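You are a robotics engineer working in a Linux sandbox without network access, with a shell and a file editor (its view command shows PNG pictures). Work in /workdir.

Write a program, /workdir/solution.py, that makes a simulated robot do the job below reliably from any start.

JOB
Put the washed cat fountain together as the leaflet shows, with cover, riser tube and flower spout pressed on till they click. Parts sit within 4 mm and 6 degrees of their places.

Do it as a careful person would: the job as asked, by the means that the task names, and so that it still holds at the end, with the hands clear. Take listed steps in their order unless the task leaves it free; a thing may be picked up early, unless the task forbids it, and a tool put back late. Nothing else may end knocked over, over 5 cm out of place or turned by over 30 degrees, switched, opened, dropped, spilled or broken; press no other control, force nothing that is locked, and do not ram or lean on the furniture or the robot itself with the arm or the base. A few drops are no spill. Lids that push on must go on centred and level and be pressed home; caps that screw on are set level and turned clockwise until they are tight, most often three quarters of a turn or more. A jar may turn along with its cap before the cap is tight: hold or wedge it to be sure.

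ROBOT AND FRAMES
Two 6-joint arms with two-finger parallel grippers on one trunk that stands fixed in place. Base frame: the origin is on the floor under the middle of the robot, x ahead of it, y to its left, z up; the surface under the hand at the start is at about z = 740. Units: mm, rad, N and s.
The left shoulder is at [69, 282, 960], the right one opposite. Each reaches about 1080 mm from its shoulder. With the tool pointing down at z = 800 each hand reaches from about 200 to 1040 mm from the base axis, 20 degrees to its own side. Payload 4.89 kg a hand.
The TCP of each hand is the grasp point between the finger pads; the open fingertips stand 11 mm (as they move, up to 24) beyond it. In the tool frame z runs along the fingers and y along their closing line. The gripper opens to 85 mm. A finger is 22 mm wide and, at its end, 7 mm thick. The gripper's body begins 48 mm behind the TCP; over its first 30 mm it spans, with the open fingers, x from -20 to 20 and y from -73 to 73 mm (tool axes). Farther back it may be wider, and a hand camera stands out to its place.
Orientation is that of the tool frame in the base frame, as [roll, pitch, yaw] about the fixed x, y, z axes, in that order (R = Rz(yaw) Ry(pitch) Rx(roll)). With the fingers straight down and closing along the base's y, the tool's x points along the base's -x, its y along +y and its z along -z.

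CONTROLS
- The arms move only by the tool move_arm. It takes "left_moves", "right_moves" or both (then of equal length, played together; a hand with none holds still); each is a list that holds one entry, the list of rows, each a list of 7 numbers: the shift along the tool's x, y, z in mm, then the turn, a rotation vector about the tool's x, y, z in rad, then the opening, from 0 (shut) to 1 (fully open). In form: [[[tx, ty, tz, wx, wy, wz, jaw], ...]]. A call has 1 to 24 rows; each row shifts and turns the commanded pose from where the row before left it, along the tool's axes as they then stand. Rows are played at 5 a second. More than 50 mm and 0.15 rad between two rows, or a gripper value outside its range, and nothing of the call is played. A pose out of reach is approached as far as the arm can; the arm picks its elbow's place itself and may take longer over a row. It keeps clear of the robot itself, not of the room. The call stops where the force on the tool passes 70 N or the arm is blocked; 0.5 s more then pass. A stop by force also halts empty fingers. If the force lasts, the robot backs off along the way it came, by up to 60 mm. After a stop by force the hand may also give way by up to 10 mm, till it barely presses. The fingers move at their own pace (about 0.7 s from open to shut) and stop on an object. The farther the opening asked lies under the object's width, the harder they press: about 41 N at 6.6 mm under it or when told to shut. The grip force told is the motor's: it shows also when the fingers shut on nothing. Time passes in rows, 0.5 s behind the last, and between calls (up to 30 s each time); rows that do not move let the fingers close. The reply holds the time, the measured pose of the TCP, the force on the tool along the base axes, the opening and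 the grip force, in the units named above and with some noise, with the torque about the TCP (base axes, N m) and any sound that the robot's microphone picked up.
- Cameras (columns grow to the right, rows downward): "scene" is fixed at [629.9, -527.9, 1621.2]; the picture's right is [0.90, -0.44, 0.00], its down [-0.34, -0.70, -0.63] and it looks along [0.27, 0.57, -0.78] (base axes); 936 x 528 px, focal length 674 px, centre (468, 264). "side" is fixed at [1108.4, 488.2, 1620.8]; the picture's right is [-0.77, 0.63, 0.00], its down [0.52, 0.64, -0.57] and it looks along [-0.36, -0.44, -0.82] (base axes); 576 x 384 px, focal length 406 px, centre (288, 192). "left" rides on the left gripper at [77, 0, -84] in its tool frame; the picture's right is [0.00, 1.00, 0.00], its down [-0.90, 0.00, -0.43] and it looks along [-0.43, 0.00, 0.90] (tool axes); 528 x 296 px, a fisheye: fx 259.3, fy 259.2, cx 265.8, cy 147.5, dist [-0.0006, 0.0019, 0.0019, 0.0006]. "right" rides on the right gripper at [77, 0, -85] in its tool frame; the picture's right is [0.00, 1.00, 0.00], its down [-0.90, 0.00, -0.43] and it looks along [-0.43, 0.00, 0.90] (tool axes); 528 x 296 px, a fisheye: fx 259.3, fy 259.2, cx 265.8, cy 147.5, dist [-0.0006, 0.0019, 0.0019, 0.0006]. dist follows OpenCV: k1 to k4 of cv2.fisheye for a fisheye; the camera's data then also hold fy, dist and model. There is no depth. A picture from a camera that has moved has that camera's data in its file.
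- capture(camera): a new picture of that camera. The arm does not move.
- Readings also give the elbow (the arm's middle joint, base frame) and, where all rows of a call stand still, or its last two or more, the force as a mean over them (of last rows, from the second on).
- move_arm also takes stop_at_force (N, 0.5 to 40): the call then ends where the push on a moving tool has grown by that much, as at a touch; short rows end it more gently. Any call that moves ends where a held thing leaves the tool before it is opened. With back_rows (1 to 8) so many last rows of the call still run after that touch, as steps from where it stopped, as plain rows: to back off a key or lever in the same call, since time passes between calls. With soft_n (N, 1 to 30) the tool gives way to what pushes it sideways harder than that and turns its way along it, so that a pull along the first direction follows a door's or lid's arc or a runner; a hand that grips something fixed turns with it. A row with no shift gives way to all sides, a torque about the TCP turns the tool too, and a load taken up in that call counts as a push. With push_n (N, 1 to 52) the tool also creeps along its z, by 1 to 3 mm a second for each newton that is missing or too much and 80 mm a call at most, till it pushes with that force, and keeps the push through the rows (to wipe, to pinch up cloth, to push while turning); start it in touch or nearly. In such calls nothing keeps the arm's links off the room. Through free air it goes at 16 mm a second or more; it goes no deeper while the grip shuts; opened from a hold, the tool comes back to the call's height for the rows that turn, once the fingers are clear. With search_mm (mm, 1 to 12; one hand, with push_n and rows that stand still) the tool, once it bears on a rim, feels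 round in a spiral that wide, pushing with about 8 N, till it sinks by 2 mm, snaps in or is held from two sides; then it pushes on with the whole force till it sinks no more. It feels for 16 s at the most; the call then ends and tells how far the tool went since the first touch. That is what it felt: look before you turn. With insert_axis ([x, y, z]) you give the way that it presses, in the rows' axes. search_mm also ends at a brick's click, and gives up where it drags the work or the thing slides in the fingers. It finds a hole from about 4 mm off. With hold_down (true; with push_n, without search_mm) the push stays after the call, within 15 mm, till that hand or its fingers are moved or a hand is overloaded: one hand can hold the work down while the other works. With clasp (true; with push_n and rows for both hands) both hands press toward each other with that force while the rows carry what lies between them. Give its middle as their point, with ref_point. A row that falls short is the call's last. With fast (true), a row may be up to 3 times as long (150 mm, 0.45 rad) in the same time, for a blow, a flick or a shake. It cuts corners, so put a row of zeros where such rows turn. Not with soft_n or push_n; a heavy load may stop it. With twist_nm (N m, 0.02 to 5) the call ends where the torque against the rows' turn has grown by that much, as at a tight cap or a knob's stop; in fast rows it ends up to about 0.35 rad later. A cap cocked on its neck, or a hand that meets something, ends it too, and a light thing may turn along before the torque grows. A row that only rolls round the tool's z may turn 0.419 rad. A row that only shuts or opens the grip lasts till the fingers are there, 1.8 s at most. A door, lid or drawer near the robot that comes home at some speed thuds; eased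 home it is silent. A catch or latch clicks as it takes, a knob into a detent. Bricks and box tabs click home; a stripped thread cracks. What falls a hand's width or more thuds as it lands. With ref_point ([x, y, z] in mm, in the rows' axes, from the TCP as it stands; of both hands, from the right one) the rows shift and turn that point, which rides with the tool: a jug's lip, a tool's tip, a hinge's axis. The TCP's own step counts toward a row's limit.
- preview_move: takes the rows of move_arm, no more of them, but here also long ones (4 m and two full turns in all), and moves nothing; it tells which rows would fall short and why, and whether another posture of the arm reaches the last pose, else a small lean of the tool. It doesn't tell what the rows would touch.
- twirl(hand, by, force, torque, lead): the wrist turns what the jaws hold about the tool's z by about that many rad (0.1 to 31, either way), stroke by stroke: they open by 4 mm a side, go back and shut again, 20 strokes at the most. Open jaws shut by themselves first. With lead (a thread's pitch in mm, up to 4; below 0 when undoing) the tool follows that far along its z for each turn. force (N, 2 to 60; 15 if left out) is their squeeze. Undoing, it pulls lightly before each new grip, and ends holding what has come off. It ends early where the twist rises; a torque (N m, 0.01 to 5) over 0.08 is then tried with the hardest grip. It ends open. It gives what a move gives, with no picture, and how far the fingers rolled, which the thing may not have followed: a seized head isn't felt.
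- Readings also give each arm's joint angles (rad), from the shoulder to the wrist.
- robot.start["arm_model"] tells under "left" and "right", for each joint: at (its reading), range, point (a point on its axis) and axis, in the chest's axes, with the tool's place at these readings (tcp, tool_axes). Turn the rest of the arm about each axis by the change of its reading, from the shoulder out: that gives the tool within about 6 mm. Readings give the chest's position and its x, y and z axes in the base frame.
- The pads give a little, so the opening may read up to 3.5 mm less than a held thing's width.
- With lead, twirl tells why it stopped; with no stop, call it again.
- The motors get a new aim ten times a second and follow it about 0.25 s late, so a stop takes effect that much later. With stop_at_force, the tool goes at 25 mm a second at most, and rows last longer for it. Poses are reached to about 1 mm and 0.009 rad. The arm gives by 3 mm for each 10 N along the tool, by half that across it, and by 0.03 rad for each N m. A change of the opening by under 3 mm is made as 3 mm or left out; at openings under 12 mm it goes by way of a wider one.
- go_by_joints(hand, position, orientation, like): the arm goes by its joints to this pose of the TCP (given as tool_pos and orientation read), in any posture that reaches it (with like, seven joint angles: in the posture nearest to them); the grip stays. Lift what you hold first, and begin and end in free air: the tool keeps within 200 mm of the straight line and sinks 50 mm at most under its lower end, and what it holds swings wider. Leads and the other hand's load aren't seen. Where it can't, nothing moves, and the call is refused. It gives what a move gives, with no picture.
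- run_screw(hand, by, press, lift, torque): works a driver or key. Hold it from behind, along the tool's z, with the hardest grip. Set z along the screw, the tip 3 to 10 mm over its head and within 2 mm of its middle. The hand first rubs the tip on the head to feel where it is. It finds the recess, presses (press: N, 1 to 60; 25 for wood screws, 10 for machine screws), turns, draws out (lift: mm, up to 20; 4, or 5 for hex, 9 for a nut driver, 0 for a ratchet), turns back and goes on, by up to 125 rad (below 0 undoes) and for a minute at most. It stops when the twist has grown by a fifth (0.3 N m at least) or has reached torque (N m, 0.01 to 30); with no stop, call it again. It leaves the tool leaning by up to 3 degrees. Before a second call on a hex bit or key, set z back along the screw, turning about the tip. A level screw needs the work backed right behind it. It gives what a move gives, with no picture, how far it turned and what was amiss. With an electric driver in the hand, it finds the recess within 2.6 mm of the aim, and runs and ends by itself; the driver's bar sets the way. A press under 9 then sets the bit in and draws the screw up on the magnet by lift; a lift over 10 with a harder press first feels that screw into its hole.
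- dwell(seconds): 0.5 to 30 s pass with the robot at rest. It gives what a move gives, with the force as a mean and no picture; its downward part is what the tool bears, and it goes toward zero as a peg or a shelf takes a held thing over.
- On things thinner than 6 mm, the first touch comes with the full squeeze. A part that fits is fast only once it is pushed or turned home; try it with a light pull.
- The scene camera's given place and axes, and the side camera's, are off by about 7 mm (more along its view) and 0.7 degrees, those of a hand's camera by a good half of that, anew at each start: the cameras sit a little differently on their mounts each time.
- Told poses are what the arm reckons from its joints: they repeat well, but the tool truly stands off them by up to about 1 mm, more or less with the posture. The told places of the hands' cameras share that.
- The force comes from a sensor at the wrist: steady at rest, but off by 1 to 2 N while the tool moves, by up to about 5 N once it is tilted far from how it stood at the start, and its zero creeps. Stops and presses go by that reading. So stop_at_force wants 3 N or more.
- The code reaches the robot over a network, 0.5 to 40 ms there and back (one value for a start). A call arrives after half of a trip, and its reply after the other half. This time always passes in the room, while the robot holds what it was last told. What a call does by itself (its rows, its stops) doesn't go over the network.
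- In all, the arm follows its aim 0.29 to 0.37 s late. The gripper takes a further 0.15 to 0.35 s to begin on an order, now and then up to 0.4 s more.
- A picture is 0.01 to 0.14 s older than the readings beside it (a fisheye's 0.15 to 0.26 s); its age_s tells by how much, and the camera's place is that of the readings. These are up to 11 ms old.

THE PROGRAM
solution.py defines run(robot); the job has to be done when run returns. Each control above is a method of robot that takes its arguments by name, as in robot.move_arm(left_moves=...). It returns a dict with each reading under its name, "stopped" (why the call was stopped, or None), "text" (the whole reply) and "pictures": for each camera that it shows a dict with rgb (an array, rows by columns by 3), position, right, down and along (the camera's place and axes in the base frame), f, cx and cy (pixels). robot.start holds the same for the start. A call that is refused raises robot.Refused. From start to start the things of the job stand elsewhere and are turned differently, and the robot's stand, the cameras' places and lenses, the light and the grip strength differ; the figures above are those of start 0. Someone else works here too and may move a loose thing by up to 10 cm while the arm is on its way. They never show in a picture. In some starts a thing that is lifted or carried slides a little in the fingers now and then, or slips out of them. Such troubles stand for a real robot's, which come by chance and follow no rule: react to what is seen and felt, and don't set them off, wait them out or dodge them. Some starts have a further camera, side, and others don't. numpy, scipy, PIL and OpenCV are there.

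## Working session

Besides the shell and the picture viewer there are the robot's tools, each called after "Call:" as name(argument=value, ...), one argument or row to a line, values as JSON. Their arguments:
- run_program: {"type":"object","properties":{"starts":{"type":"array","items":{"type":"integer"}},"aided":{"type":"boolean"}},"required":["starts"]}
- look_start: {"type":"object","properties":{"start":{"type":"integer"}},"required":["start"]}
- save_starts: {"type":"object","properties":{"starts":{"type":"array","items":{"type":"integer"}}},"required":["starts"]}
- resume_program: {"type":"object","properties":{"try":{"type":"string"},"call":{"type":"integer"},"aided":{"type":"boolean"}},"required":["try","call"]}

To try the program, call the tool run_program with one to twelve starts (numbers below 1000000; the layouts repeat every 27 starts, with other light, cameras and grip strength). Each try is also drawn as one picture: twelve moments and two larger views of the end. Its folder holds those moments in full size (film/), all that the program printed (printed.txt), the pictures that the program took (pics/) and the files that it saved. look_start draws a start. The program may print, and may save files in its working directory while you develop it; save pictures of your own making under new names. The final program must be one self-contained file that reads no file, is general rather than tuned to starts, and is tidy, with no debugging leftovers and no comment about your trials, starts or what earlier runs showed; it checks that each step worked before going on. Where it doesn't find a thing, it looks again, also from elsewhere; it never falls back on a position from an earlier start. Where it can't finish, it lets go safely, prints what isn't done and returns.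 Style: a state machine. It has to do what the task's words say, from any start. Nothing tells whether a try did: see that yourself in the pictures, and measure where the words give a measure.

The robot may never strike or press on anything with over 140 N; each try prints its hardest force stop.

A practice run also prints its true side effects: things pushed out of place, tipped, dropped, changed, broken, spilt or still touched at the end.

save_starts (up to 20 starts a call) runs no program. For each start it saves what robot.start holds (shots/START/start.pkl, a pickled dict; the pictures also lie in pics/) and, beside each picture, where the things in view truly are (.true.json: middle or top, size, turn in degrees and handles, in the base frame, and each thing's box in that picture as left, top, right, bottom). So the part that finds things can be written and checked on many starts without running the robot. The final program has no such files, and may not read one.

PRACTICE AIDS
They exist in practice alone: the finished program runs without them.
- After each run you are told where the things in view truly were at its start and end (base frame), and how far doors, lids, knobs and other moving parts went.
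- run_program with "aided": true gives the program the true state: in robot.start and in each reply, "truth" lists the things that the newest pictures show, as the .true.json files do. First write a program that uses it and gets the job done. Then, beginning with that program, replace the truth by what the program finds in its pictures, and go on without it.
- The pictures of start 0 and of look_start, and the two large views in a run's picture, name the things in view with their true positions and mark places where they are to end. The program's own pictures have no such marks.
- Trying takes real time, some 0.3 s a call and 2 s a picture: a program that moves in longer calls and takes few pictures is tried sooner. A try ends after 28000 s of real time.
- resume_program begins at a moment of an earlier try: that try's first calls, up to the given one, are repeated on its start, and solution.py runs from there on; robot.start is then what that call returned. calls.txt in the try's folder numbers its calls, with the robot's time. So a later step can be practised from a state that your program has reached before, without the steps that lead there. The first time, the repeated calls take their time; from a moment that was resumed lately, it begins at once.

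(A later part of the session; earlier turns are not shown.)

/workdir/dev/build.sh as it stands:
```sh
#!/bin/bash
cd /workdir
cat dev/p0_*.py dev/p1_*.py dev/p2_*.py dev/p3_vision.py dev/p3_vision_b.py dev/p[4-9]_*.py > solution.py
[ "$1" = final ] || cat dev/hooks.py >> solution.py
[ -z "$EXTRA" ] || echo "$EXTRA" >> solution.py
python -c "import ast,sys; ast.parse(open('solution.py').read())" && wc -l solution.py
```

Call:
run_program(
  starts=[40,41,42,43,44,45,46,47,48,49,50,51],
)

```text
start 40: the program ran to its end; ended at 399 s after 205 calls; force stops 0; side effects: none; picture: runs/034_start40/film.png
truly, at the start (base frame, mm): fountain basin middle [814.0, -69.0, 779.0], turned -116.0 degrees; fountain pump middle [697.0, 107.0, 764.0], turned -59.0 degrees; pump impeller middle [787.0, 200.0, 765.0], turned 174.0 degrees; drinking dish middle [802.0, -301.0, 767.0], turned -99.0 degrees; carbon filter ring middle [976.0, 106.0, 758.0], turned 18.0 degrees; impeller cover middle [848.0, 136.0, 762.0], turned 41.0 degrees; riser tube middle [832.0, 182.0, 779.0], turned -92.0 degrees; flower spout middle [899.0, 218.0, 763.0], turned 45.0 degrees; drying board middle [845.0, -68.0, 749.0], turned -92.0 degrees; tea towel middle [418.0, 726.0, 882.0], its own corners [[255.0, 845.0, 880.0], [256.0, 840.0, 882.0], [263.0, 841.0, 883.0], [267.0, 841.0, 886.0]], 27% lying open
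truly, at the end (base frame, mm): fountain basin middle [814.0, -69.0, 779.0], turned -116.0 degrees; pump impeller middle [814.0, -69.0, 779.0], turned 172.0 degrees; drinking dish middle [814.0, -69.0, 817.0], turned -100.0 degrees; carbon filter ring middle [814.0, -68.0, 811.0], turned 18.0 degrees; impeller cover middle [814.0, -69.0, 795.0], turned 2.0 degrees; riser tube middle [814.0, -69.0, 827.0], turned -91.0 degrees; flower spout middle [814.0, -69.0, 861.0], turned 45.0 degrees; tea towel middle [418.0, 726.0, 882.0], its own corners [[255.0, 845.0, 880.0], [256.0, 840.0, 882.0], [263.0, 841.0, 883.0], [267.0, 841.0, 886.0]], 27% lying open; ironing board middle [318.0, 727.0, 439.0], turned -2.0 degrees
The fountain is put together.

start 41: the program ran to its end; ended at 385 s after 205 calls; force stops 0; side effects: none; picture: runs/034_start41/film.png
truly, at the start (base frame, mm): fountain basin middle [767.0, -43.0, 779.0], turned -88.0 degrees; fountain pump middle [710.0, 138.0, 764.0], turned 148.0 degrees; pump impeller middle [780.0, 171.0, 765.0], turned -119.0 degrees; drinking dish middle [816.0, -329.0, 767.0], turned -63.0 degrees; carbon filter ring middle [967.0, -139.0, 758.0], turned -30.0 degrees; impeller cover middle [898.0, -82.0, 762.0], turned 5.0 degrees; riser tube middle [879.0, 195.0, 758.0], turned -179.0 degrees; flower spout middle [867.0, 252.0, 763.0], turned -5.0 degrees; drying board middle [847.0, -61.0, 749.0], turned -91.0 degrees
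truly, at the end (base frame, mm): fountain basin middle [767.0, -42.0, 779.0], turned -88.0 degrees; fountain pump middle [768.0, -42.0, 770.0], turned 92.0 degrees; pump impeller middle [768.0, -43.0, 779.0], turned -119.0 degrees; drinking dish middle [768.0, -43.0, 817.0], turned -64.0 degrees; carbon filter ring middle [769.0, -42.0, 811.0], turned -30.0 degrees; impeller cover middle [768.0, -42.0, 795.0], turned 4.0 degrees; riser tube middle [768.0, -42.0, 827.0], turned 75.0 degrees; flower spout middle [768.0, -42.0, 861.0], turned -6.0 degrees; tea towel middle [413.0, 729.0, 882.0], its own corners [[248.0, 847.0, 880.0], [250.0, 842.0, 882.0], [256.0, 843.0, 883.0], [261.0, 843.0, 886.0]], 27% lying open; ironing board middle [312.0, 730.0, 439.0], turned -1.0 degrees
The fountain is put together.

start 42: the program ran to its end; ended at 549 s after 273 calls; force stops 0; side effects: none; picture: runs/034_start42/film.png
truly, at the start (base frame, mm): fountain basin middle [762.0, 21.0, 779.0], turned -75.0 degrees; fountain pump middle [736.0, 195.0, 764.0], turned 149.0 degrees; pump impeller middle [799.0, 289.0, 765.0], turned -88.0 degrees; drinking dish middle [918.0, -214.0, 767.0], turned 48.0 degrees; carbon filter ring middle [948.0, 15.0, 758.0], turned -26.0 degrees; impeller cover middle [827.0, 172.0, 762.0], turned -86.0 degrees; riser tube middle [874.0, 246.0, 758.0], turned -94.0 degrees; flower spout middle [952.0, 301.0, 763.0], turned -142.0 degrees
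truly, at the end (base frame, mm): fountain basin middle [762.0, 21.0, 779.0], turned -75.0 degrees; fountain pump middle [763.0, 21.0, 770.0], turned 105.0 degrees; pump impeller middle [763.0, 21.0, 779.0], turned -72.0 degrees; drinking dish middle [764.0, 21.0, 817.0], turned 48.0 degrees; carbon filter ring middle [763.0, 21.0, 811.0], turned -28.0 degrees; impeller cover middle [763.0, 21.0, 795.0], turned -81.0 degrees; riser tube middle [763.0, 21.0, 827.0], turned 99.0 degrees; flower spout middle [763.0, 21.0, 861.0], turned -142.0 degrees
set_aside: the impeller left the fingers
The fountain is put together.

start 43: the program ran to its end; ended at 424 s after 208 calls; force stops 0; side effects: none; picture: runs/034_start43/film.png
truly, at the start (base frame, mm): fountain basin middle [752.0, -81.0, 779.0], turned -95.0 degrees; fountain pump middle [731.0, 50.0, 764.0], turned -88.0 degrees; pump impeller middle [792.0, 210.0, 765.0], turned -70.0 degrees; drinking dish middle [789.0, -352.0, 767.0], turned 47.0 degrees; carbon filter ring middle [949.0, -15.0, 758.0], turned -1.0 degrees; impeller cover middle [899.0, 124.0, 762.0], turned 39.0 degrees; riser tube middle [888.0, 178.0, 758.0], turned 151.0 degrees; flower spout middle [949.0, 242.0, 763.0], turned -34.0 degrees
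truly, at the end (base frame, mm): fountain basin middle [753.0, -81.0, 779.0], turned -95.0 degrees; fountain pump middle [753.0, -82.0, 770.0], turned -95.0 degrees; pump impeller middle [753.0, -81.0, 779.0], turned -73.0 degrees; drinking dish middle [753.0, -82.0, 817.0], turned 42.0 degrees; carbon filter ring middle [753.0, -82.0, 811.0], turned 0.0 degrees; impeller cover middle [753.0, -82.0, 795.0], turned 39.0 degrees; riser tube middle [753.0, -82.0, 827.0], turned 50.0 degrees; flower spout middle [753.0, -82.0, 861.0], turned -34.0 degrees; tea towel middle [432.0, 727.0, 882.0], its own corners [[273.0, 851.0, 880.0], [274.0, 847.0, 882.0], [281.0, 848.0, 883.0], [285.0, 847.0, 886.0]], 27% lying open; ironing board middle [332.0, 732.0, 439.0], turned -4.0 degrees
The fountain is put together.

start 44: the program ran to its end; ended at 357 s after 203 calls; force stops 0; side effects: none; picture: runs/034_start44/film.png
truly, at the start (base frame, mm): fountain basin middle [715.0, 29.0, 779.0], turned 7.0 degrees; fountain pump middle [739.0, 253.0, 764.0], turned -107.0 degrees; pump impeller middle [680.0, 272.0, 765.0], turned 0.0 degrees; drinking dish middle [787.0, -189.0, 767.0], turned -76.0 degrees; carbon filter ring middle [861.0, 31.0, 758.0], turned 78.0 degrees; impeller cover middle [967.0, 41.0, 762.0], turned 45.0 degrees; riser tube middle [688.0, 155.0, 758.0], turned 108.0 degrees; flower spout middle [897.0, 312.0, 763.0], turned -83.0 degrees; drying board middle [857.0, 44.0, 749.0], turned -88.0 degrees
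truly, at the end (base frame, mm): fountain basin middle [716.0, 28.0, 779.0], turned 7.0 degrees; fountain pump middle [716.0, 28.0, 770.0], turned -173.0 degrees; pump impeller middle [716.0, 28.0, 779.0], turned -13.0 degrees; drinking dish middle [717.0, 28.0, 817.0], turned -75.0 degrees; carbon filter ring middle [717.0, 28.0, 811.0], turned 77.0 degrees; impeller cover middle [716.0, 28.0, 795.0], turned 42.0 degrees; riser tube middle [716.0, 28.0, 827.0], turned 138.0 degrees; flower spout middle [716.0, 28.0, 861.0], turned -84.0 degrees; tea towel middle [375.0, 806.0, 882.0], its own corners [[203.0, 912.0, 880.0], [205.0, 908.0, 882.0], [211.0, 909.0, 883.0], [216.0, 909.0, 886.0]], 27% lying open
The fountain is put together.

start 45: the program ran to its end; ended at 393 s after 203 calls; force stops 0; side effects: none; picture: runs/034_start45/film.png
truly, at the start (base frame, mm): fountain basin middle [769.0, 9.0, 779.0], turned -155.0 degrees; fountain pump middle [681.0, 205.0, 764.0], turned -60.0 degrees; pump impeller middle [689.0, 264.0, 765.0], turned -122.0 degrees; drinking dish middle [891.0, -241.0, 767.0], turned -153.0 degrees; carbon filter ring middle [946.0, 168.0, 758.0], turned 42.0 degrees; impeller cover middle [951.0, 36.0, 762.0], turned -76.0 degrees; riser tube middle [770.0, 222.0, 758.0], turned 47.0 degrees; flower spout middle [868.0, 351.0, 763.0], turned -24.0 degrees
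truly, at the end (base frame, mm): fountain basin middle [768.0, 9.0, 779.0], turned -155.0 degrees; fountain pump middle [768.0, 9.0, 770.0], turned 25.0 degrees; pump impeller middle [768.0, 9.0, 779.0], turned -123.0 degrees; drinking dish middle [768.0, 9.0, 817.0], turned -151.0 degrees; carbon filter ring middle [768.0, 8.0, 811.0], turned 44.0 degrees; impeller cover middle [768.0, 9.0, 795.0], turned -76.0 degrees; riser tube middle [768.0, 9.0, 827.0], turned 141.0 degrees; flower spout middle [768.0, 9.0, 861.0], turned -23.0 degrees; tea towel middle [357.0, 763.0, 882.0], its own corners [[183.0, 864.0, 880.0], [184.0, 860.0, 882.0], [191.0, 862.0, 883.0], [196.0, 862.0, 886.0]], 27% lying open
The fountain is put together.

start 46: the program ran to its end; ended at 417 s after 212 calls; force stops 0; side effects: none; picture: runs/034_start46/film.png
truly, at the start (base frame, mm): fountain basin middle [696.0, -58.0, 779.0], turned -100.0 degrees; fountain pump middle [713.0, 108.0, 764.0], turned 177.0 degrees; pump impeller middle [777.0, 182.0, 765.0], turned 10.0 degrees; drinking dish middle [817.0, -274.0, 767.0], turned -92.0 degrees; carbon filter ring middle [970.0, -70.0, 758.0], turned -16.0 degrees; impeller cover middle [893.0, -121.0, 762.0], turned -14.0 degrees; riser tube middle [854.0, 232.0, 758.0], turned 80.0 degrees; flower spout middle [887.0, 314.0, 753.0], turned 56.0 degrees; drying board middle [836.0, -50.0, 749.0], turned -92.0 degrees
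truly, at the end (base frame, mm): fountain basin middle [696.0, -58.0, 779.0], turned -100.0 degrees; fountain pump middle [697.0, -58.0, 770.0], turned -100.0 degrees; pump impeller middle [696.0, -58.0, 779.0], turned 8.0 degrees; drinking dish middle [697.0, -59.0, 817.0], turned -88.0 degrees; carbon filter ring middle [697.0, -59.0, 811.0], turned -16.0 degrees; impeller cover middle [697.0, -58.0, 795.0], turned -15.0 degrees; riser tube middle [697.0, -58.0, 827.0], turned 116.0 degrees; flower spout middle [697.0, -58.0, 861.0], turned 56.0 degrees; tea towel middle [418.0, 749.0, 882.0], its own corners [[256.0, 870.0, 880.0], [258.0, 865.0, 882.0], [264.0, 866.0, 883.0], [269.0, 866.0, 886.0]], 27% lying open; ironing board middle [318.0, 752.0, 439.0], turned -2.0 degrees
The fountain is put together.

start 47: the program ran to its end; ended at 426 s after 233 calls; force stops 0; side effects: none; picture: runs/034_start47/film.png
truly, at the start (base frame, mm): fountain basin middle [730.0, 144.0, 779.0], turned -51.0 degrees; fountain pump middle [650.0, 312.0, 764.0], turned 116.0 degrees; pump impeller middle [726.0, 459.0, 765.0], turned 75.0 degrees; drinking dish middle [865.0, -107.0, 767.0], turned 101.0 degrees; carbon filter ring middle [917.0, 329.0, 758.0], turned 169.0 degrees; impeller cover middle [841.0, 354.0, 762.0], turned -62.0 degrees; riser tube middle [730.0, 290.0, 758.0], turned -156.0 degrees; flower spout middle [900.0, 441.0, 763.0], turned 174.0 degrees; tea towel middle [283.0, 884.0, 882.0], its own corners [[104.0, 977.0, 880.0], [106.0, 973.0, 882.0], [112.0, 975.0, 883.0], [117.0, 975.0, 886.0]], 27% lying open; drying board middle [822.0, 161.0, 749.0], turned -83.0 degrees
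truly, at the end (base frame, mm): fountain basin middle [730.0, 144.0, 779.0], turned -51.0 degrees; fountain pump middle [731.0, 144.0, 771.0], turned 129.0 degrees; pump impeller middle [731.0, 144.0, 779.0], turned 75.0 degrees; drinking dish middle [732.0, 144.0, 817.0], turned 101.0 degrees; carbon filter ring middle [732.0, 144.0, 811.0], turned 172.0 degrees; impeller cover middle [731.0, 144.0, 795.0], turned -62.0 degrees; riser tube middle [731.0, 144.0, 827.0], turned 173.0 degrees; flower spout middle [731.0, 144.0, 861.0], turned 174.0 degrees
The fountain is put together.

start 48: the program ran to its end; ended at 458 s after 231 calls; force stops 0; side effects: none; picture: runs/034_start48/film.png
truly, at the start (base frame, mm): fountain basin middle [774.0, 78.0, 779.0], turned -85.0 degrees; fountain pump middle [717.0, 272.0, 764.0], turned 27.0 degrees; pump impeller middle [669.0, 320.0, 765.0], turned -176.0 degrees; drinking dish middle [806.0, -121.0, 767.0], turned -8.0 degrees; carbon filter ring middle [933.0, 308.0, 758.0], turned -42.0 degrees; impeller cover middle [924.0, 181.0, 762.0], turned -45.0 degrees; riser tube middle [703.0, 180.0, 758.0], turned 103.0 degrees; flower spout middle [903.0, 409.0, 763.0], turned 119.0 degrees; drying board middle [839.0, 83.0, 749.0], turned -85.0 degrees
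truly, at the end (base frame, mm): fountain basin middle [775.0, 78.0, 779.0], turned -85.0 degrees; fountain pump middle [775.0, 78.0, 771.0], turned 95.0 degrees; pump impeller middle [775.0, 78.0, 779.0], turned 17.0 degrees; drinking dish middle [776.0, 77.0, 817.0], turned -2.0 degrees; carbon filter ring middle [777.0, 77.0, 811.0], turned -46.0 degrees; impeller cover middle [775.0, 78.0, 795.0], turned -44.0 degrees; riser tube middle [775.0, 78.0, 827.0], turned 154.0 degrees; flower spout middle [776.0, 78.0, 861.0], turned 118.0 degrees
The fountain is put together.

start 49: the program ran to its end; ended at 463 s after 229 calls; force stops 0; side effects: none; picture: runs/034_start49/film.png
truly, at the start (base frame, mm): fountain basin middle [875.0, -3.0, 779.0], turned 93.0 degrees; fountain pump middle [926.0, -214.0, 764.0], turned -65.0 degrees; pump impeller middle [891.0, -344.0, 765.0], turned 141.0 degrees; drinking dish middle [833.0, 264.0, 767.0], turned 136.0 degrees; carbon filter ring middle [707.0, -202.0, 758.0], turned -59.0 degrees; impeller cover middle [838.0, -170.0, 762.0], turned 93.0 degrees; riser tube middle [895.0, -159.0, 758.0], turned -33.0 degrees; flower spout middle [657.0, -286.0, 763.0], turned 101.0 degrees; cat fountain leaflet middle [533.0, -19.0, 873.0], turned 93.0 degrees; drying board middle [811.0, -6.0, 749.0], turned 93.0 degrees
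truly, at the end (base frame, mm): fountain basin middle [876.0, -3.0, 779.0], turned 93.0 degrees; fountain pump middle [876.0, -2.0, 770.0], turned -87.0 degrees; pump impeller middle [876.0, -2.0, 779.0], turned 83.0 degrees; drinking dish middle [876.0, -3.0, 817.0], turned 139.0 degrees; carbon filter ring middle [877.0, -3.0, 811.0], turned 26.0 degrees; impeller cover middle [876.0, -2.0, 795.0], turned 94.0 degrees; riser tube middle [876.0, -2.0, 827.0], turned 74.0 degrees; flower spout middle [876.0, -2.0, 861.0], turned 68.0 degrees
The fountain is put together.

start 50: the program ran to its end; ended at 383 s after 205 calls; force stops 0; side effects: none; picture: runs/034_start50/film.png
truly, at the start (base frame, mm): fountain basin middle [808.0, 109.0, 779.0], turned 108.0 degrees; fountain pump middle [791.0, 320.0, 764.0], turned 24.0 degrees; pump impeller middle [798.0, 372.0, 765.0], turned -74.0 degrees; drinking dish middle [901.0, -124.0, 767.0], turned 61.0 degrees; carbon filter ring middle [966.0, 233.0, 758.0], turned -169.0 degrees; impeller cover middle [910.0, 307.0, 762.0], turned 129.0 degrees; riser tube middle [839.0, 338.0, 758.0], turned -79.0 degrees; flower spout middle [924.0, 449.0, 763.0], turned 92.0 degrees
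truly, at the end (base frame, mm): fountain basin middle [808.0, 109.0, 779.0], turned 108.0 degrees; fountain pump middle [808.0, 109.0, 770.0], turned 108.0 degrees; pump impeller middle [808.0, 110.0, 779.0], turned -98.0 degrees; drinking dish middle [808.0, 109.0, 817.0], turned 61.0 degrees; carbon filter ring middle [808.0, 109.0, 811.0], turned -169.0 degrees; impeller cover middle [808.0, 109.0, 795.0], turned 129.0 degrees; riser tube middle [808.0, 109.0, 827.0], turned 116.0 degrees; flower spout middle [808.0, 109.0, 861.0], turned 92.0 degrees
The fountain is put together.

start 51: the program ran to its end; ended at 465 s after 235 calls; force stops 0; side effects: none; picture: runs/034_start51/film.png
truly, at the start (base frame, mm): fountain basin middle [790.0, 61.0, 779.0], turned -84.0 degrees; fountain pump middle [804.0, -75.0, 764.0], turned 47.0 degrees; pump impeller middle [736.0, 366.0, 765.0], turned -111.0 degrees; drinking dish middle [844.0, -233.0, 767.0], turned -114.0 degrees; carbon filter ring middle [883.0, 238.0, 758.0], turned 63.0 degrees; impeller cover middle [939.0, 126.0, 762.0], turned -101.0 degrees; riser tube middle [689.0, 207.0, 758.0], turned 43.0 degrees; flower spout middle [847.0, 356.0, 763.0], turned -68.0 degrees; drying board middle [829.0, 27.0, 749.0], turned -86.0 degrees
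truly, at the end (base frame, mm): fountain basin middle [790.0, 61.0, 779.0], turned -84.0 degrees; fountain pump middle [791.0, 61.0, 770.0], turned 96.0 degrees; pump impeller middle [791.0, 61.0, 779.0], turned -115.0 degrees; drinking dish middle [791.0, 61.0, 817.0], turned -113.0 degrees; carbon filter ring middle [792.0, 61.0, 811.0], turned 63.0 degrees; impeller cover middle [791.0, 61.0, 795.0], turned -102.0 degrees; riser tube middle [791.0, 61.0, 827.0], turned 152.0 degrees; flower spout middle [791.0, 61.0, 861.0], turned -68.0 degrees
grasp: the fingers shut to 0 mm on the cover
The fountain is put together.
```

View /workdir/runs/034_start51/film.png

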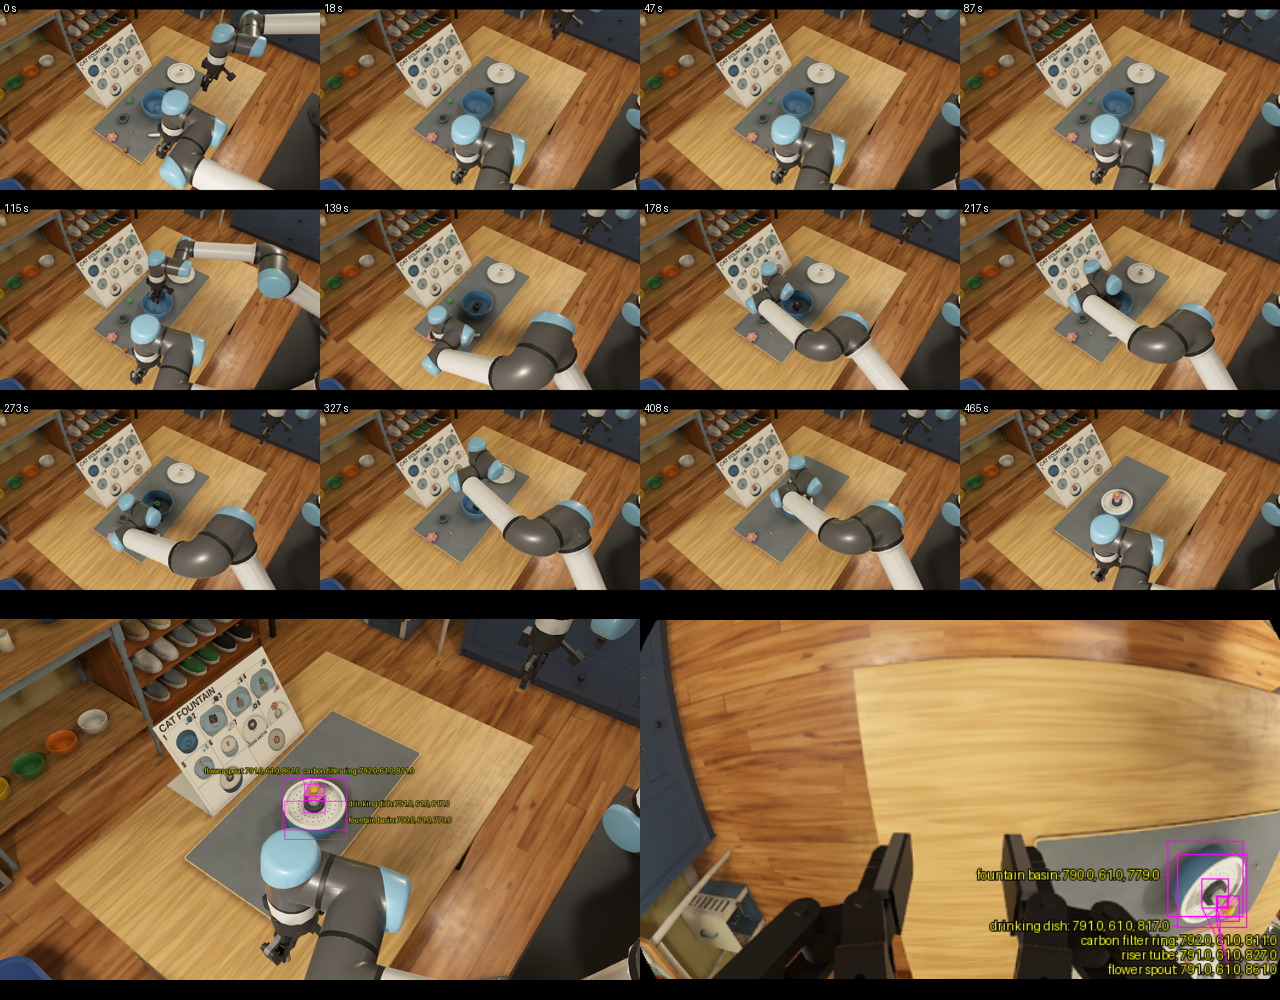

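```bash
cd /workdir/runs; ls 034_start51 034_start51/pics | head -120 | tr '\n' ' '; echo; grep -n capture 034_start51/calls.txt | tr '\n' ' ' | cut -c1-1500
```

```text
034_start51: calls.txt film film.png pics printed.txt solution.py  034_start51/pics: 000_left.json 000_left.png 000_right.json 000_right.png 000_scene.json 000_scene.png 000_side.json 000_side.png 005_left.json 005_left.png 007_left.json 007_left.png 010_left.json 010_left.png 014_right.json 014_right.png 016_right.json 016_right.png 019_right.json 019_right.png 021_right.json 021_right.png 024_right.json 024_right.png 028_right.json 028_right.png 030_right.json 030_right.png 035_left.json 035_left.png 038_left.json 038_left.png 042_left.json 042_left.png 044_left.json 044_left.png 048_right.json 048_right.png 052_right.json 052_right.png 060_right.json 060_right.png 062_right.json 062_right.png 071_right.json 071_right.png 075_left.json 075_left.png 079_left.json 079_left.png 086_left.json 086_left.png 088_left.json 088_left.png 096_left.json 096_left.png 099_left.json 099_left.png 102_left.json 102_left.png 111_left.json 111_left.png 114_left.json 114_left.png 117_left.json 117_left.png 121_left.json 121_left.png 125_left.json 125_left.png 128_left.json 128_left.png 135_left.json 135_left.png 137_left.json 137_left.png 145_left.json 145_left.png 154_left.json 154_left.png 156_left.json 156_left.png 159_left.json 159_left.png 167_left.json 167_left.png 169_left.json 169_left.png 177_left.json 177_left.png 179_left.json 179_left.png 182_left.json 182_left.png 185_left.json 185_left.png 194_left.json 194_left.png 198_right.json 198_right.png 201_right.json 201_right.png 207_right.json 207_right.png 209_right.json 209_right.png 217_right.json 217_right.png 220_left.json 220_left.png 224_left.json 
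4:4 7.2 s capture 6:6 9.9 s capture 8:8 12.4 s capture 11:11 17.7 s capture 13:13 20.4 s capture 15:15 22.9 s capture 17:17 27.2 s capture 19:19 30.7 s capture 22:22 37.5 s capture 24:24 40.8 s capture 28:28 51.1 s capture 30:30 54.6 s capture 33:33 62.1 s capture 35:35 64.8 s capture 38:38 90.8 s capture 41:41 97.4 s capture 47:47 111.6 s capture 49:49 113.1 s capture 56:56 126.5 s capture 59:59 134.7 s capture 62:62 140.1 s capture 68:68 150.6 s capture 70:70 152.0 s capture 77:77 164.5 s capture 79:79 167.0 s capture 82:82 172.4 s capture 90:90 185.7 s capture 92:92 188.0 s capture 95:95 194.9 s capture 98:98 205.6 s capture 101:101 222.4 s capture 104:104 227.7 s capture 110:110 238.0 s capture 112:112 239.5 s capture 119:119 251.6 s capture 127:127 263.6 s capture 129:129 266.7 s capture 132:132 271.6 s capture 139:139 285.8 s capture 141:141 287.3 s capture 148:148 298.0 s capture 150:150 300.9 s capture 152:152 304.5 s capture 155:155 311.7 s capture 163:163 336.3 s capture 166:166 345.1 s capture 169:169 349.6 s capture 175:175 359.0 s capture 177:177 360.9 s capture 184:184 373.9 s capture 187:187 382.0 s capture 190:190 387.4 s capture 196:196 397.9 s capture 198:198 399.4 s capture 205:205 412.5 s capture 207:207 416.6 s capture 210:210 422.8 s capture 216:216 436.1 s capture 218:218 437.6 s capture 225:225 448.3 s capture 233:233 459.7 s capture 
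```

```bash
cd /workdir; python - <<'E'
import cv2,numpy as np
ims=[cv2.imread(f'runs/034_start51/pics/{n}_left.png') for n in ('096','099','102','111','125','128')]
cv2.imwrite('v/m.png',np.vstack([np.hstack(ims[:2]),np.hstack(ims[2:4]),np.hstack(ims[4:])]))
E
```

```text
(no output)
```

View /workdir/v/m.png

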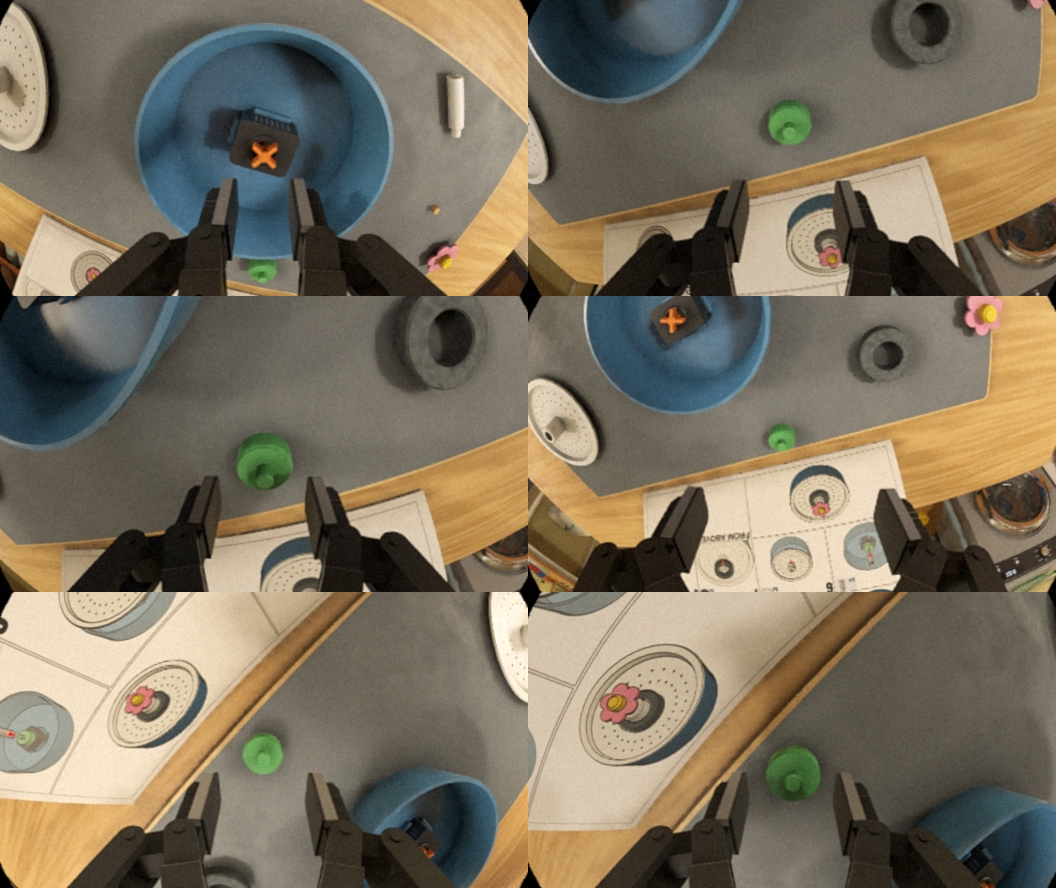

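Call:
run_program(
  starts=[52,53,54,55,56,57,58,59,60,61,62,63],
)

```text
start 52: the program ran to its end; ended at 411 s after 222 calls; force stops 0; side effects: none; picture: runs/035_start52/film.png
truly, at the start (base frame, mm): fountain basin middle [889.0, 73.0, 779.0], turned 123.0 degrees; fountain pump middle [795.0, 231.0, 764.0], turned 91.0 degrees; pump impeller middle [818.0, 367.0, 765.0], turned -175.0 degrees; drinking dish middle [852.0, -152.0, 767.0], turned -90.0 degrees; carbon filter ring middle [1031.0, 249.0, 758.0], turned -51.0 degrees; impeller cover middle [911.0, 281.0, 762.0], turned -24.0 degrees; riser tube middle [931.0, 328.0, 758.0], turned -46.0 degrees; flower spout middle [906.0, 412.0, 763.0], turned 179.0 degrees; tea towel middle [457.0, 849.0, 882.0], its own corners [[287.0, 957.0, 880.0], [288.0, 953.0, 882.0], [295.0, 954.0, 883.0], [300.0, 954.0, 886.0]], 27% lying open
truly, at the end (base frame, mm): fountain basin middle [890.0, 73.0, 779.0], turned 123.0 degrees; fountain pump middle [890.0, 72.0, 770.0], turned 123.0 degrees; pump impeller middle [890.0, 72.0, 779.0], turned -165.0 degrees; drinking dish middle [890.0, 71.0, 817.0], turned -90.0 degrees; carbon filter ring middle [891.0, 71.0, 811.0], turned -59.0 degrees; impeller cover middle [890.0, 72.0, 795.0], turned -24.0 degrees; riser tube middle [890.0, 72.0, 827.0], turned 94.0 degrees; flower spout middle [890.0, 72.0, 861.0], turned 179.0 degrees; tea towel middle [457.0, 849.0, 882.0], its own corners [[287.0, 957.0, 880.0], [288.0, 953.0, 882.0], [295.0, 954.0, 883.0], [300.0, 954.0, 886.0]], 27% lying open
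The fountain is put together.

start 53: the program ran to its end; ended at 368 s after 203 calls; force stops 0; side effects: none; picture: runs/035_start53/film.png
truly, at the start (base frame, mm): fountain basin middle [779.0, 77.0, 779.0], turned -87.0 degrees; fountain pump middle [711.0, 209.0, 764.0], turned 20.0 degrees; pump impeller middle [662.0, 390.0, 765.0], turned -168.0 degrees; drinking dish middle [867.0, -161.0, 767.0], turned 107.0 degrees; carbon filter ring middle [958.0, 213.0, 758.0], turned 10.0 degrees; impeller cover middle [964.0, 121.0, 762.0], turned -131.0 degrees; riser tube middle [828.0, 339.0, 758.0], turned 100.0 degrees; flower spout middle [853.0, 400.0, 763.0], turned 63.0 degrees; drying board middle [844.0, 81.0, 749.0], turned -87.0 degrees; tea towel middle [341.0, 796.0, 882.0], its own corners [[164.0, 894.0, 880.0], [166.0, 890.0, 882.0], [173.0, 891.0, 883.0], [178.0, 892.0, 886.0]], 27% lying open
truly, at the end (base frame, mm): fountain basin middle [779.0, 78.0, 779.0], turned -87.0 degrees; fountain pump middle [780.0, 77.0, 771.0], turned 93.0 degrees; pump impeller middle [780.0, 77.0, 779.0], turned -164.0 degrees; drinking dish middle [781.0, 77.0, 817.0], turned 111.0 degrees; carbon filter ring middle [780.0, 77.0, 811.0], turned 25.0 degrees; impeller cover middle [780.0, 77.0, 795.0], turned -131.0 degrees; riser tube middle [780.0, 77.0, 827.0], turned 155.0 degrees; flower spout middle [780.0, 77.0, 861.0], turned 63.0 degrees; tea towel middle [341.0, 796.0, 882.0], its own corners [[164.0, 894.0, 880.0], [166.0, 890.0, 882.0], [173.0, 891.0, 883.0], [178.0, 892.0, 886.0]], 27% lying open
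The fountain is put together.

start 54: the program ran to its end; ended at 467 s after 233 calls; force stops 0; side effects: none; picture: runs/035_start54/film.png
truly, at the start (base frame, mm): fountain basin middle [737.0, 46.0, 779.0], turned -94.0 degrees; fountain pump middle [695.0, 228.0, 764.0], turned 104.0 degrees; pump impeller middle [754.0, 377.0, 765.0], turned 30.0 degrees; drinking dish middle [898.0, -222.0, 767.0], turned 18.0 degrees; carbon filter ring middle [940.0, 98.0, 758.0], turned -138.0 degrees; impeller cover middle [875.0, 214.0, 762.0], turned -51.0 degrees; riser tube middle [753.0, 191.0, 758.0], turned 94.0 degrees; flower spout middle [956.0, 346.0, 763.0], turned 49.0 degrees
truly, at the end (base frame, mm): fountain basin middle [737.0, 46.0, 779.0], turned -94.0 degrees; fountain pump middle [738.0, 46.0, 770.0], turned 86.0 degrees; pump impeller middle [737.0, 47.0, 779.0], turned 44.0 degrees; drinking dish middle [738.0, 46.0, 817.0], turned 16.0 degrees; carbon filter ring middle [738.0, 46.0, 811.0], turned -137.0 degrees; impeller cover middle [738.0, 46.0, 795.0], turned -47.0 degrees; riser tube middle [738.0, 46.0, 827.0], turned 143.0 degrees; flower spout middle [738.0, 46.0, 861.0], turned 49.0 degrees; tea towel middle [350.0, 794.0, 882.0], its own corners [[175.0, 894.0, 880.0], [177.0, 890.0, 882.0], [183.0, 892.0, 883.0], [188.0, 892.0, 886.0]], 27% lying open
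grasp: the pump left the fingers
The fountain is put together.

start 55: the program ran to its end; ended at 430 s after 216 calls; force stops 0; side effects: none; picture: runs/035_start55/film.png
truly, at the start (base frame, mm): fountain basin middle [728.0, -70.0, 779.0], turned -99.0 degrees; fountain pump middle [749.0, 158.0, 764.0], turned -80.0 degrees; pump impeller middle [790.0, 281.0, 765.0], turned -45.0 degrees; drinking dish middle [914.0, -278.0, 767.0], turned -92.0 degrees; carbon filter ring middle [979.0, -112.0, 758.0], turned -44.0 degrees; impeller cover middle [910.0, 102.0, 762.0], turned 103.0 degrees; riser tube middle [831.0, 246.0, 779.0], turned -88.0 degrees; flower spout middle [917.0, 331.0, 763.0], turned -105.0 degrees
truly, at the end (base frame, mm): fountain basin middle [728.0, -71.0, 779.0], turned -99.0 degrees; fountain pump middle [728.0, -71.0, 770.0], turned -99.0 degrees; pump impeller middle [729.0, -72.0, 779.0], turned -43.0 degrees; drinking dish middle [728.0, -71.0, 817.0], turned -92.0 degrees; carbon filter ring middle [729.0, -71.0, 811.0], turned -44.0 degrees; impeller cover middle [728.0, -71.0, 795.0], turned 104.0 degrees; riser tube middle [728.0, -71.0, 827.0], turned -89.0 degrees; flower spout middle [728.0, -71.0, 861.0], turned -104.0 degrees
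The fountain is put together.

start 56: the program ran to its end; ended at 392 s after 211 calls; force stops 0; side effects: none; picture: runs/035_start56/film.png
truly, at the start (base frame, mm): fountain basin middle [742.0, -85.0, 779.0], turned -92.0 degrees; fountain pump middle [758.0, 67.0, 764.0], turned -105.0 degrees; pump impeller middle [762.0, 270.0, 765.0], turned -77.0 degrees; drinking dish middle [884.0, -298.0, 767.0], turned 2.0 degrees; carbon filter ring middle [891.0, -120.0, 758.0], turned -139.0 degrees; impeller cover middle [984.0, 92.0, 762.0], turned -51.0 degrees; riser tube middle [845.0, 195.0, 779.0], turned -92.0 degrees; flower spout middle [1013.0, 269.0, 763.0], turned 25.0 degrees; drying board middle [855.0, -56.0, 749.0], turned -92.0 degrees
truly, at the end (base frame, mm): fountain basin middle [742.0, -85.0, 779.0], turned -92.0 degrees; fountain pump middle [742.0, -86.0, 770.0], turned -92.0 degrees; pump impeller middle [742.0, -85.0, 779.0], turned -81.0 degrees; drinking dish middle [742.0, -86.0, 817.0], turned 2.0 degrees; carbon filter ring middle [743.0, -86.0, 811.0], turned -139.0 degrees; impeller cover middle [742.0, -86.0, 795.0], turned -51.0 degrees; riser tube middle [742.0, -86.0, 827.0], turned -92.0 degrees; flower spout middle [742.0, -86.0, 861.0], turned 25.0 degrees; tea towel middle [437.0, 744.0, 882.0], its own corners [[275.0, 864.0, 880.0], [276.0, 860.0, 882.0], [283.0, 860.0, 883.0], [287.0, 860.0, 886.0]], 27% lying open; ironing board middle [337.0, 746.0, 439.0], turned -2.0 degrees
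The fountain is put together.

start 57: the program ran to its end; ended at 464 s after 232 calls; force stops 0; side effects: none; picture: runs/035_start57/film.png
truly, at the start (base frame, mm): fountain basin middle [788.0, -5.0, 779.0], turned -166.0 degrees; fountain pump middle [681.0, 186.0, 764.0], turned -103.0 degrees; pump impeller middle [685.0, 310.0, 765.0], turned 48.0 degrees; drinking dish middle [773.0, -232.0, 767.0], turned 162.0 degrees; carbon filter ring middle [884.0, 174.0, 758.0], turned -142.0 degrees; impeller cover middle [927.0, 48.0, 762.0], turned 121.0 degrees; riser tube middle [789.0, 192.0, 758.0], turned 32.0 degrees; flower spout middle [831.0, 330.0, 763.0], turned -150.0 degrees
truly, at the end (base frame, mm): fountain basin middle [789.0, -5.0, 779.0], turned -166.0 degrees; fountain pump middle [789.0, -5.0, 770.0], turned 14.0 degrees; pump impeller middle [789.0, -5.0, 779.0], turned 49.0 degrees; drinking dish middle [790.0, -4.0, 817.0], turned 161.0 degrees; carbon filter ring middle [790.0, -4.0, 811.0], turned -142.0 degrees; impeller cover middle [789.0, -5.0, 795.0], turned 121.0 degrees; riser tube middle [789.0, -5.0, 827.0], turned 135.0 degrees; flower spout middle [789.0, -5.0, 861.0], turned -150.0 degrees
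The fountain is put together.

start 58: the program ran to its end; ended at 418 s after 223 calls; force stops 0; side effects: none; picture: runs/035_start58/film.png
truly, at the start (base frame, mm): fountain basin middle [715.0, -143.0, 779.0], turned -14.0 degrees; fountain pump middle [786.0, 43.0, 764.0], turned 105.0 degrees; pump impeller middle [823.0, 170.0, 765.0], turned 19.0 degrees; drinking dish middle [848.0, -388.0, 767.0], turned 178.0 degrees; carbon filter ring middle [911.0, -127.0, 758.0], turned -25.0 degrees; impeller cover middle [936.0, 23.0, 762.0], turned 108.0 degrees; riser tube middle [879.0, 118.0, 758.0], turned -75.0 degrees; flower spout middle [987.0, 148.0, 763.0], turned -128.0 degrees; drying board middle [832.0, -109.0, 749.0], turned -96.0 degrees
truly, at the end (base frame, mm): fountain basin middle [716.0, -143.0, 779.0], turned -14.0 degrees; fountain pump middle [716.0, -144.0, 770.0], turned 166.0 degrees; pump impeller middle [717.0, -144.0, 779.0], turned 19.0 degrees; drinking dish middle [717.0, -144.0, 817.0], turned 178.0 degrees; carbon filter ring middle [716.0, -143.0, 811.0], turned -25.0 degrees; impeller cover middle [716.0, -144.0, 795.0], turned 109.0 degrees; riser tube middle [716.0, -144.0, 827.0], turned 70.0 degrees; flower spout middle [716.0, -144.0, 861.0], turned -127.0 degrees; tea towel middle [470.0, 717.0, 882.0], its own corners [[316.0, 848.0, 880.0], [317.0, 844.0, 882.0], [324.0, 844.0, 883.0], [329.0, 843.0, 886.0]], 27% lying open; ironing board middle [370.0, 726.0, 439.0], turned -6.0 degrees
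The fountain is put together.

start 59: the program ran to its end; ended at 389 s after 209 calls; force stops 0; side effects: none; picture: runs/035_start59/film.png
truly, at the start (base frame, mm): fountain basin middle [765.0, -59.0, 779.0], turned -1.0 degrees; fountain pump middle [732.0, 80.0, 764.0], turned 63.0 degrees; pump impeller middle [773.0, 312.0, 765.0], turned -148.0 degrees; drinking dish middle [865.0, -293.0, 767.0], turned 32.0 degrees; carbon filter ring middle [911.0, 121.0, 758.0], turned -39.0 degrees; impeller cover middle [923.0, -4.0, 762.0], turned -124.0 degrees; riser tube middle [771.0, 174.0, 758.0], turned 129.0 degrees; flower spout middle [909.0, 296.0, 763.0], turned -143.0 degrees
truly, at the end (base frame, mm): fountain basin middle [765.0, -59.0, 779.0], turned -1.0 degrees; fountain pump middle [766.0, -60.0, 770.0], turned -1.0 degrees; pump impeller middle [766.0, -60.0, 779.0], turned -147.0 degrees; drinking dish middle [766.0, -59.0, 817.0], turned 33.0 degrees; carbon filter ring middle [766.0, -59.0, 811.0], turned -39.0 degrees; impeller cover middle [766.0, -60.0, 794.0], turned -123.0 degrees; riser tube middle [766.0, -60.0, 827.0], turned 52.0 degrees; flower spout middle [766.0, -60.0, 860.0], turned -143.0 degrees; tea towel middle [395.0, 744.0, 882.0], its own corners [[225.0, 853.0, 880.0], [227.0, 849.0, 882.0], [234.0, 851.0, 883.0], [239.0, 850.0, 886.0]], 27% lying open; ironing board middle [295.0, 740.0, 439.0], turned 1.0 degrees
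The fountain is put together.

start 60: the program ran to its end; ended at 411 s after 222 calls; force stops 0; side effects: none; picture: runs/035_start60/film.png
truly, at the start (base frame, mm): fountain basin middle [746.0, 29.0, 779.0], turned -15.0 degrees; fountain pump middle [732.0, 217.0, 764.0], turned 132.0 degrees; pump impeller middle [649.0, 247.0, 748.0], turned 131.0 degrees; drinking dish middle [897.0, -229.0, 767.0], turned 18.0 degrees; carbon filter ring middle [913.0, 177.0, 758.0], turned 97.0 degrees; impeller cover middle [971.0, -12.0, 762.0], turned 14.0 degrees; riser tube middle [831.0, 295.0, 758.0], turned -60.0 degrees; flower spout middle [895.0, 339.0, 763.0], turned 126.0 degrees; drying board middle [871.0, 32.0, 749.0], turned -85.0 degrees
truly, at the end (base frame, mm): fountain basin middle [746.0, 29.0, 779.0], turned -15.0 degrees; fountain pump middle [746.0, 29.0, 770.0], turned 166.0 degrees; pump impeller middle [746.0, 30.0, 779.0], turned -179.0 degrees; drinking dish middle [746.0, 30.0, 817.0], turned 18.0 degrees; carbon filter ring middle [746.0, 30.0, 811.0], turned 97.0 degrees; impeller cover middle [746.0, 29.0, 795.0], turned 15.0 degrees; riser tube middle [746.0, 29.0, 827.0], turned 67.0 degrees; flower spout middle [746.0, 29.0, 861.0], turned 126.0 degrees; tea towel middle [351.0, 769.0, 882.0], its own corners [[175.0, 867.0, 880.0], [177.0, 863.0, 882.0], [183.0, 865.0, 883.0], [188.0, 865.0, 886.0]], 27% lying open
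The fountain is put together.

start 61: the program ran to its end; ended at 456 s after 233 calls; force stops 0; side effects: none; picture: runs/035_start61/film.png
truly, at the start (base frame, mm): fountain basin middle [803.0, -10.0, 779.0], turned -88.0 degrees; fountain pump middle [777.0, 167.0, 764.0], turned -86.0 degrees; pump impeller middle [805.0, 301.0, 765.0], turned 33.0 degrees; drinking dish middle [774.0, -231.0, 767.0], turned -111.0 degrees; carbon filter ring middle [940.0, 109.0, 758.0], turned 123.0 degrees; impeller cover middle [842.0, 156.0, 762.0], turned -88.0 degrees; riser tube middle [780.0, 111.0, 758.0], turned -57.0 degrees; flower spout middle [912.0, 355.0, 753.0], turned 114.0 degrees
truly, at the end (base frame, mm): fountain basin middle [804.0, -11.0, 779.0], turned -88.0 degrees; fountain pump middle [805.0, -12.0, 770.0], turned -88.0 degrees; pump impeller middle [805.0, -11.0, 779.0], turned 36.0 degrees; drinking dish middle [806.0, -11.0, 817.0], turned -110.0 degrees; carbon filter ring middle [806.0, -11.0, 811.0], turned 113.0 degrees; impeller cover middle [805.0, -11.0, 794.0], turned -88.0 degrees; riser tube middle [805.0, -11.0, 827.0], turned 81.0 degrees; flower spout middle [805.0, -11.0, 860.0], turned 113.0 degrees; tea towel middle [387.0, 755.0, 882.0], its own corners [[216.0, 862.0, 880.0], [217.0, 858.0, 882.0], [224.0, 859.0, 883.0], [229.0, 859.0, 886.0]], 27% lying open
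The fountain is put together.

start 62: the program ran to its end; ended at 363 s after 203 calls; force stops 0; side effects: none; picture: runs/035_start62/film.png
truly, at the start (base frame, mm): fountain basin middle [746.0, 4.0, 779.0], turned 85.0 degrees; fountain pump middle [687.0, 159.0, 764.0], turned 47.0 degrees; pump impeller middle [764.0, 271.0, 765.0], turned -24.0 degrees; drinking dish middle [834.0, -250.0, 767.0], turned -75.0 degrees; carbon filter ring middle [891.0, 54.0, 758.0], turned -14.0 degrees; impeller cover middle [815.0, 170.0, 762.0], turned -89.0 degrees; riser tube middle [745.0, 143.0, 758.0], turned 122.0 degrees; flower spout middle [835.0, 338.0, 763.0], turned 78.0 degrees
truly, at the end (base frame, mm): fountain basin middle [746.0, 4.0, 779.0], turned 85.0 degrees; fountain pump middle [747.0, 5.0, 770.0], turned 86.0 degrees; pump impeller middle [747.0, 4.0, 779.0], turned -24.0 degrees; drinking dish middle [747.0, 4.0, 817.0], turned -73.0 degrees; carbon filter ring middle [748.0, 4.0, 811.0], turned -14.0 degrees; impeller cover middle [747.0, 5.0, 795.0], turned -89.0 degrees; riser tube middle [747.0, 4.0, 827.0], turned 47.0 degrees; flower spout middle [747.0, 4.0, 861.0], turned 78.0 degrees
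The fountain is put together.

start 63: the program ran to its end; ended at 392 s after 205 calls; force stops 0; side effects: none; picture: runs/035_start63/film.png
truly, at the start (base frame, mm): fountain basin middle [878.0, 45.0, 779.0], turned 83.0 degrees; fountain pump middle [762.0, 225.0, 764.0], turned -25.0 degrees; pump impeller middle [743.0, 298.0, 765.0], turned -66.0 degrees; drinking dish middle [833.0, -171.0, 767.0], turned -93.0 degrees; carbon filter ring middle [926.0, 207.0, 758.0], turned -80.0 degrees; impeller cover middle [1022.0, 177.0, 762.0], turned 104.0 degrees; riser tube middle [874.0, 311.0, 779.0], turned -87.0 degrees; flower spout middle [948.0, 306.0, 763.0], turned 11.0 degrees
truly, at the end (base frame, mm): fountain basin middle [878.0, 45.0, 779.0], turned 83.0 degrees; fountain pump middle [878.0, 46.0, 770.0], turned 83.0 degrees; pump impeller middle [878.0, 46.0, 779.0], turned -67.0 degrees; drinking dish middle [879.0, 45.0, 817.0], turned -93.0 degrees; carbon filter ring middle [879.0, 45.0, 811.0], turned -73.0 degrees; impeller cover middle [878.0, 46.0, 795.0], turned 103.0 degrees; riser tube middle [878.0, 46.0, 827.0], turned -87.0 degrees; flower spout middle [878.0, 46.0, 861.0], turned 11.0 degrees; tea towel middle [416.0, 819.0, 882.0], its own corners [[244.0, 924.0, 880.0], [246.0, 919.0, 882.0], [252.0, 921.0, 883.0], [257.0, 921.0, 886.0]], 27% lying open
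The fountain is put together.
```

```bash
cd /workdir; cp solution.py dev/final_034.txt; md5sum solution.py; cd dev; EXTRA='_DROPS=["carry"]*3; _P=0.3; _KINDS=[IMPELLER,COVER,TUBE,FLOWER]' ./build.sh
```

```text
30adf660abfb02d17d31a76471392cbd  solution.py
1980 solution.py
```

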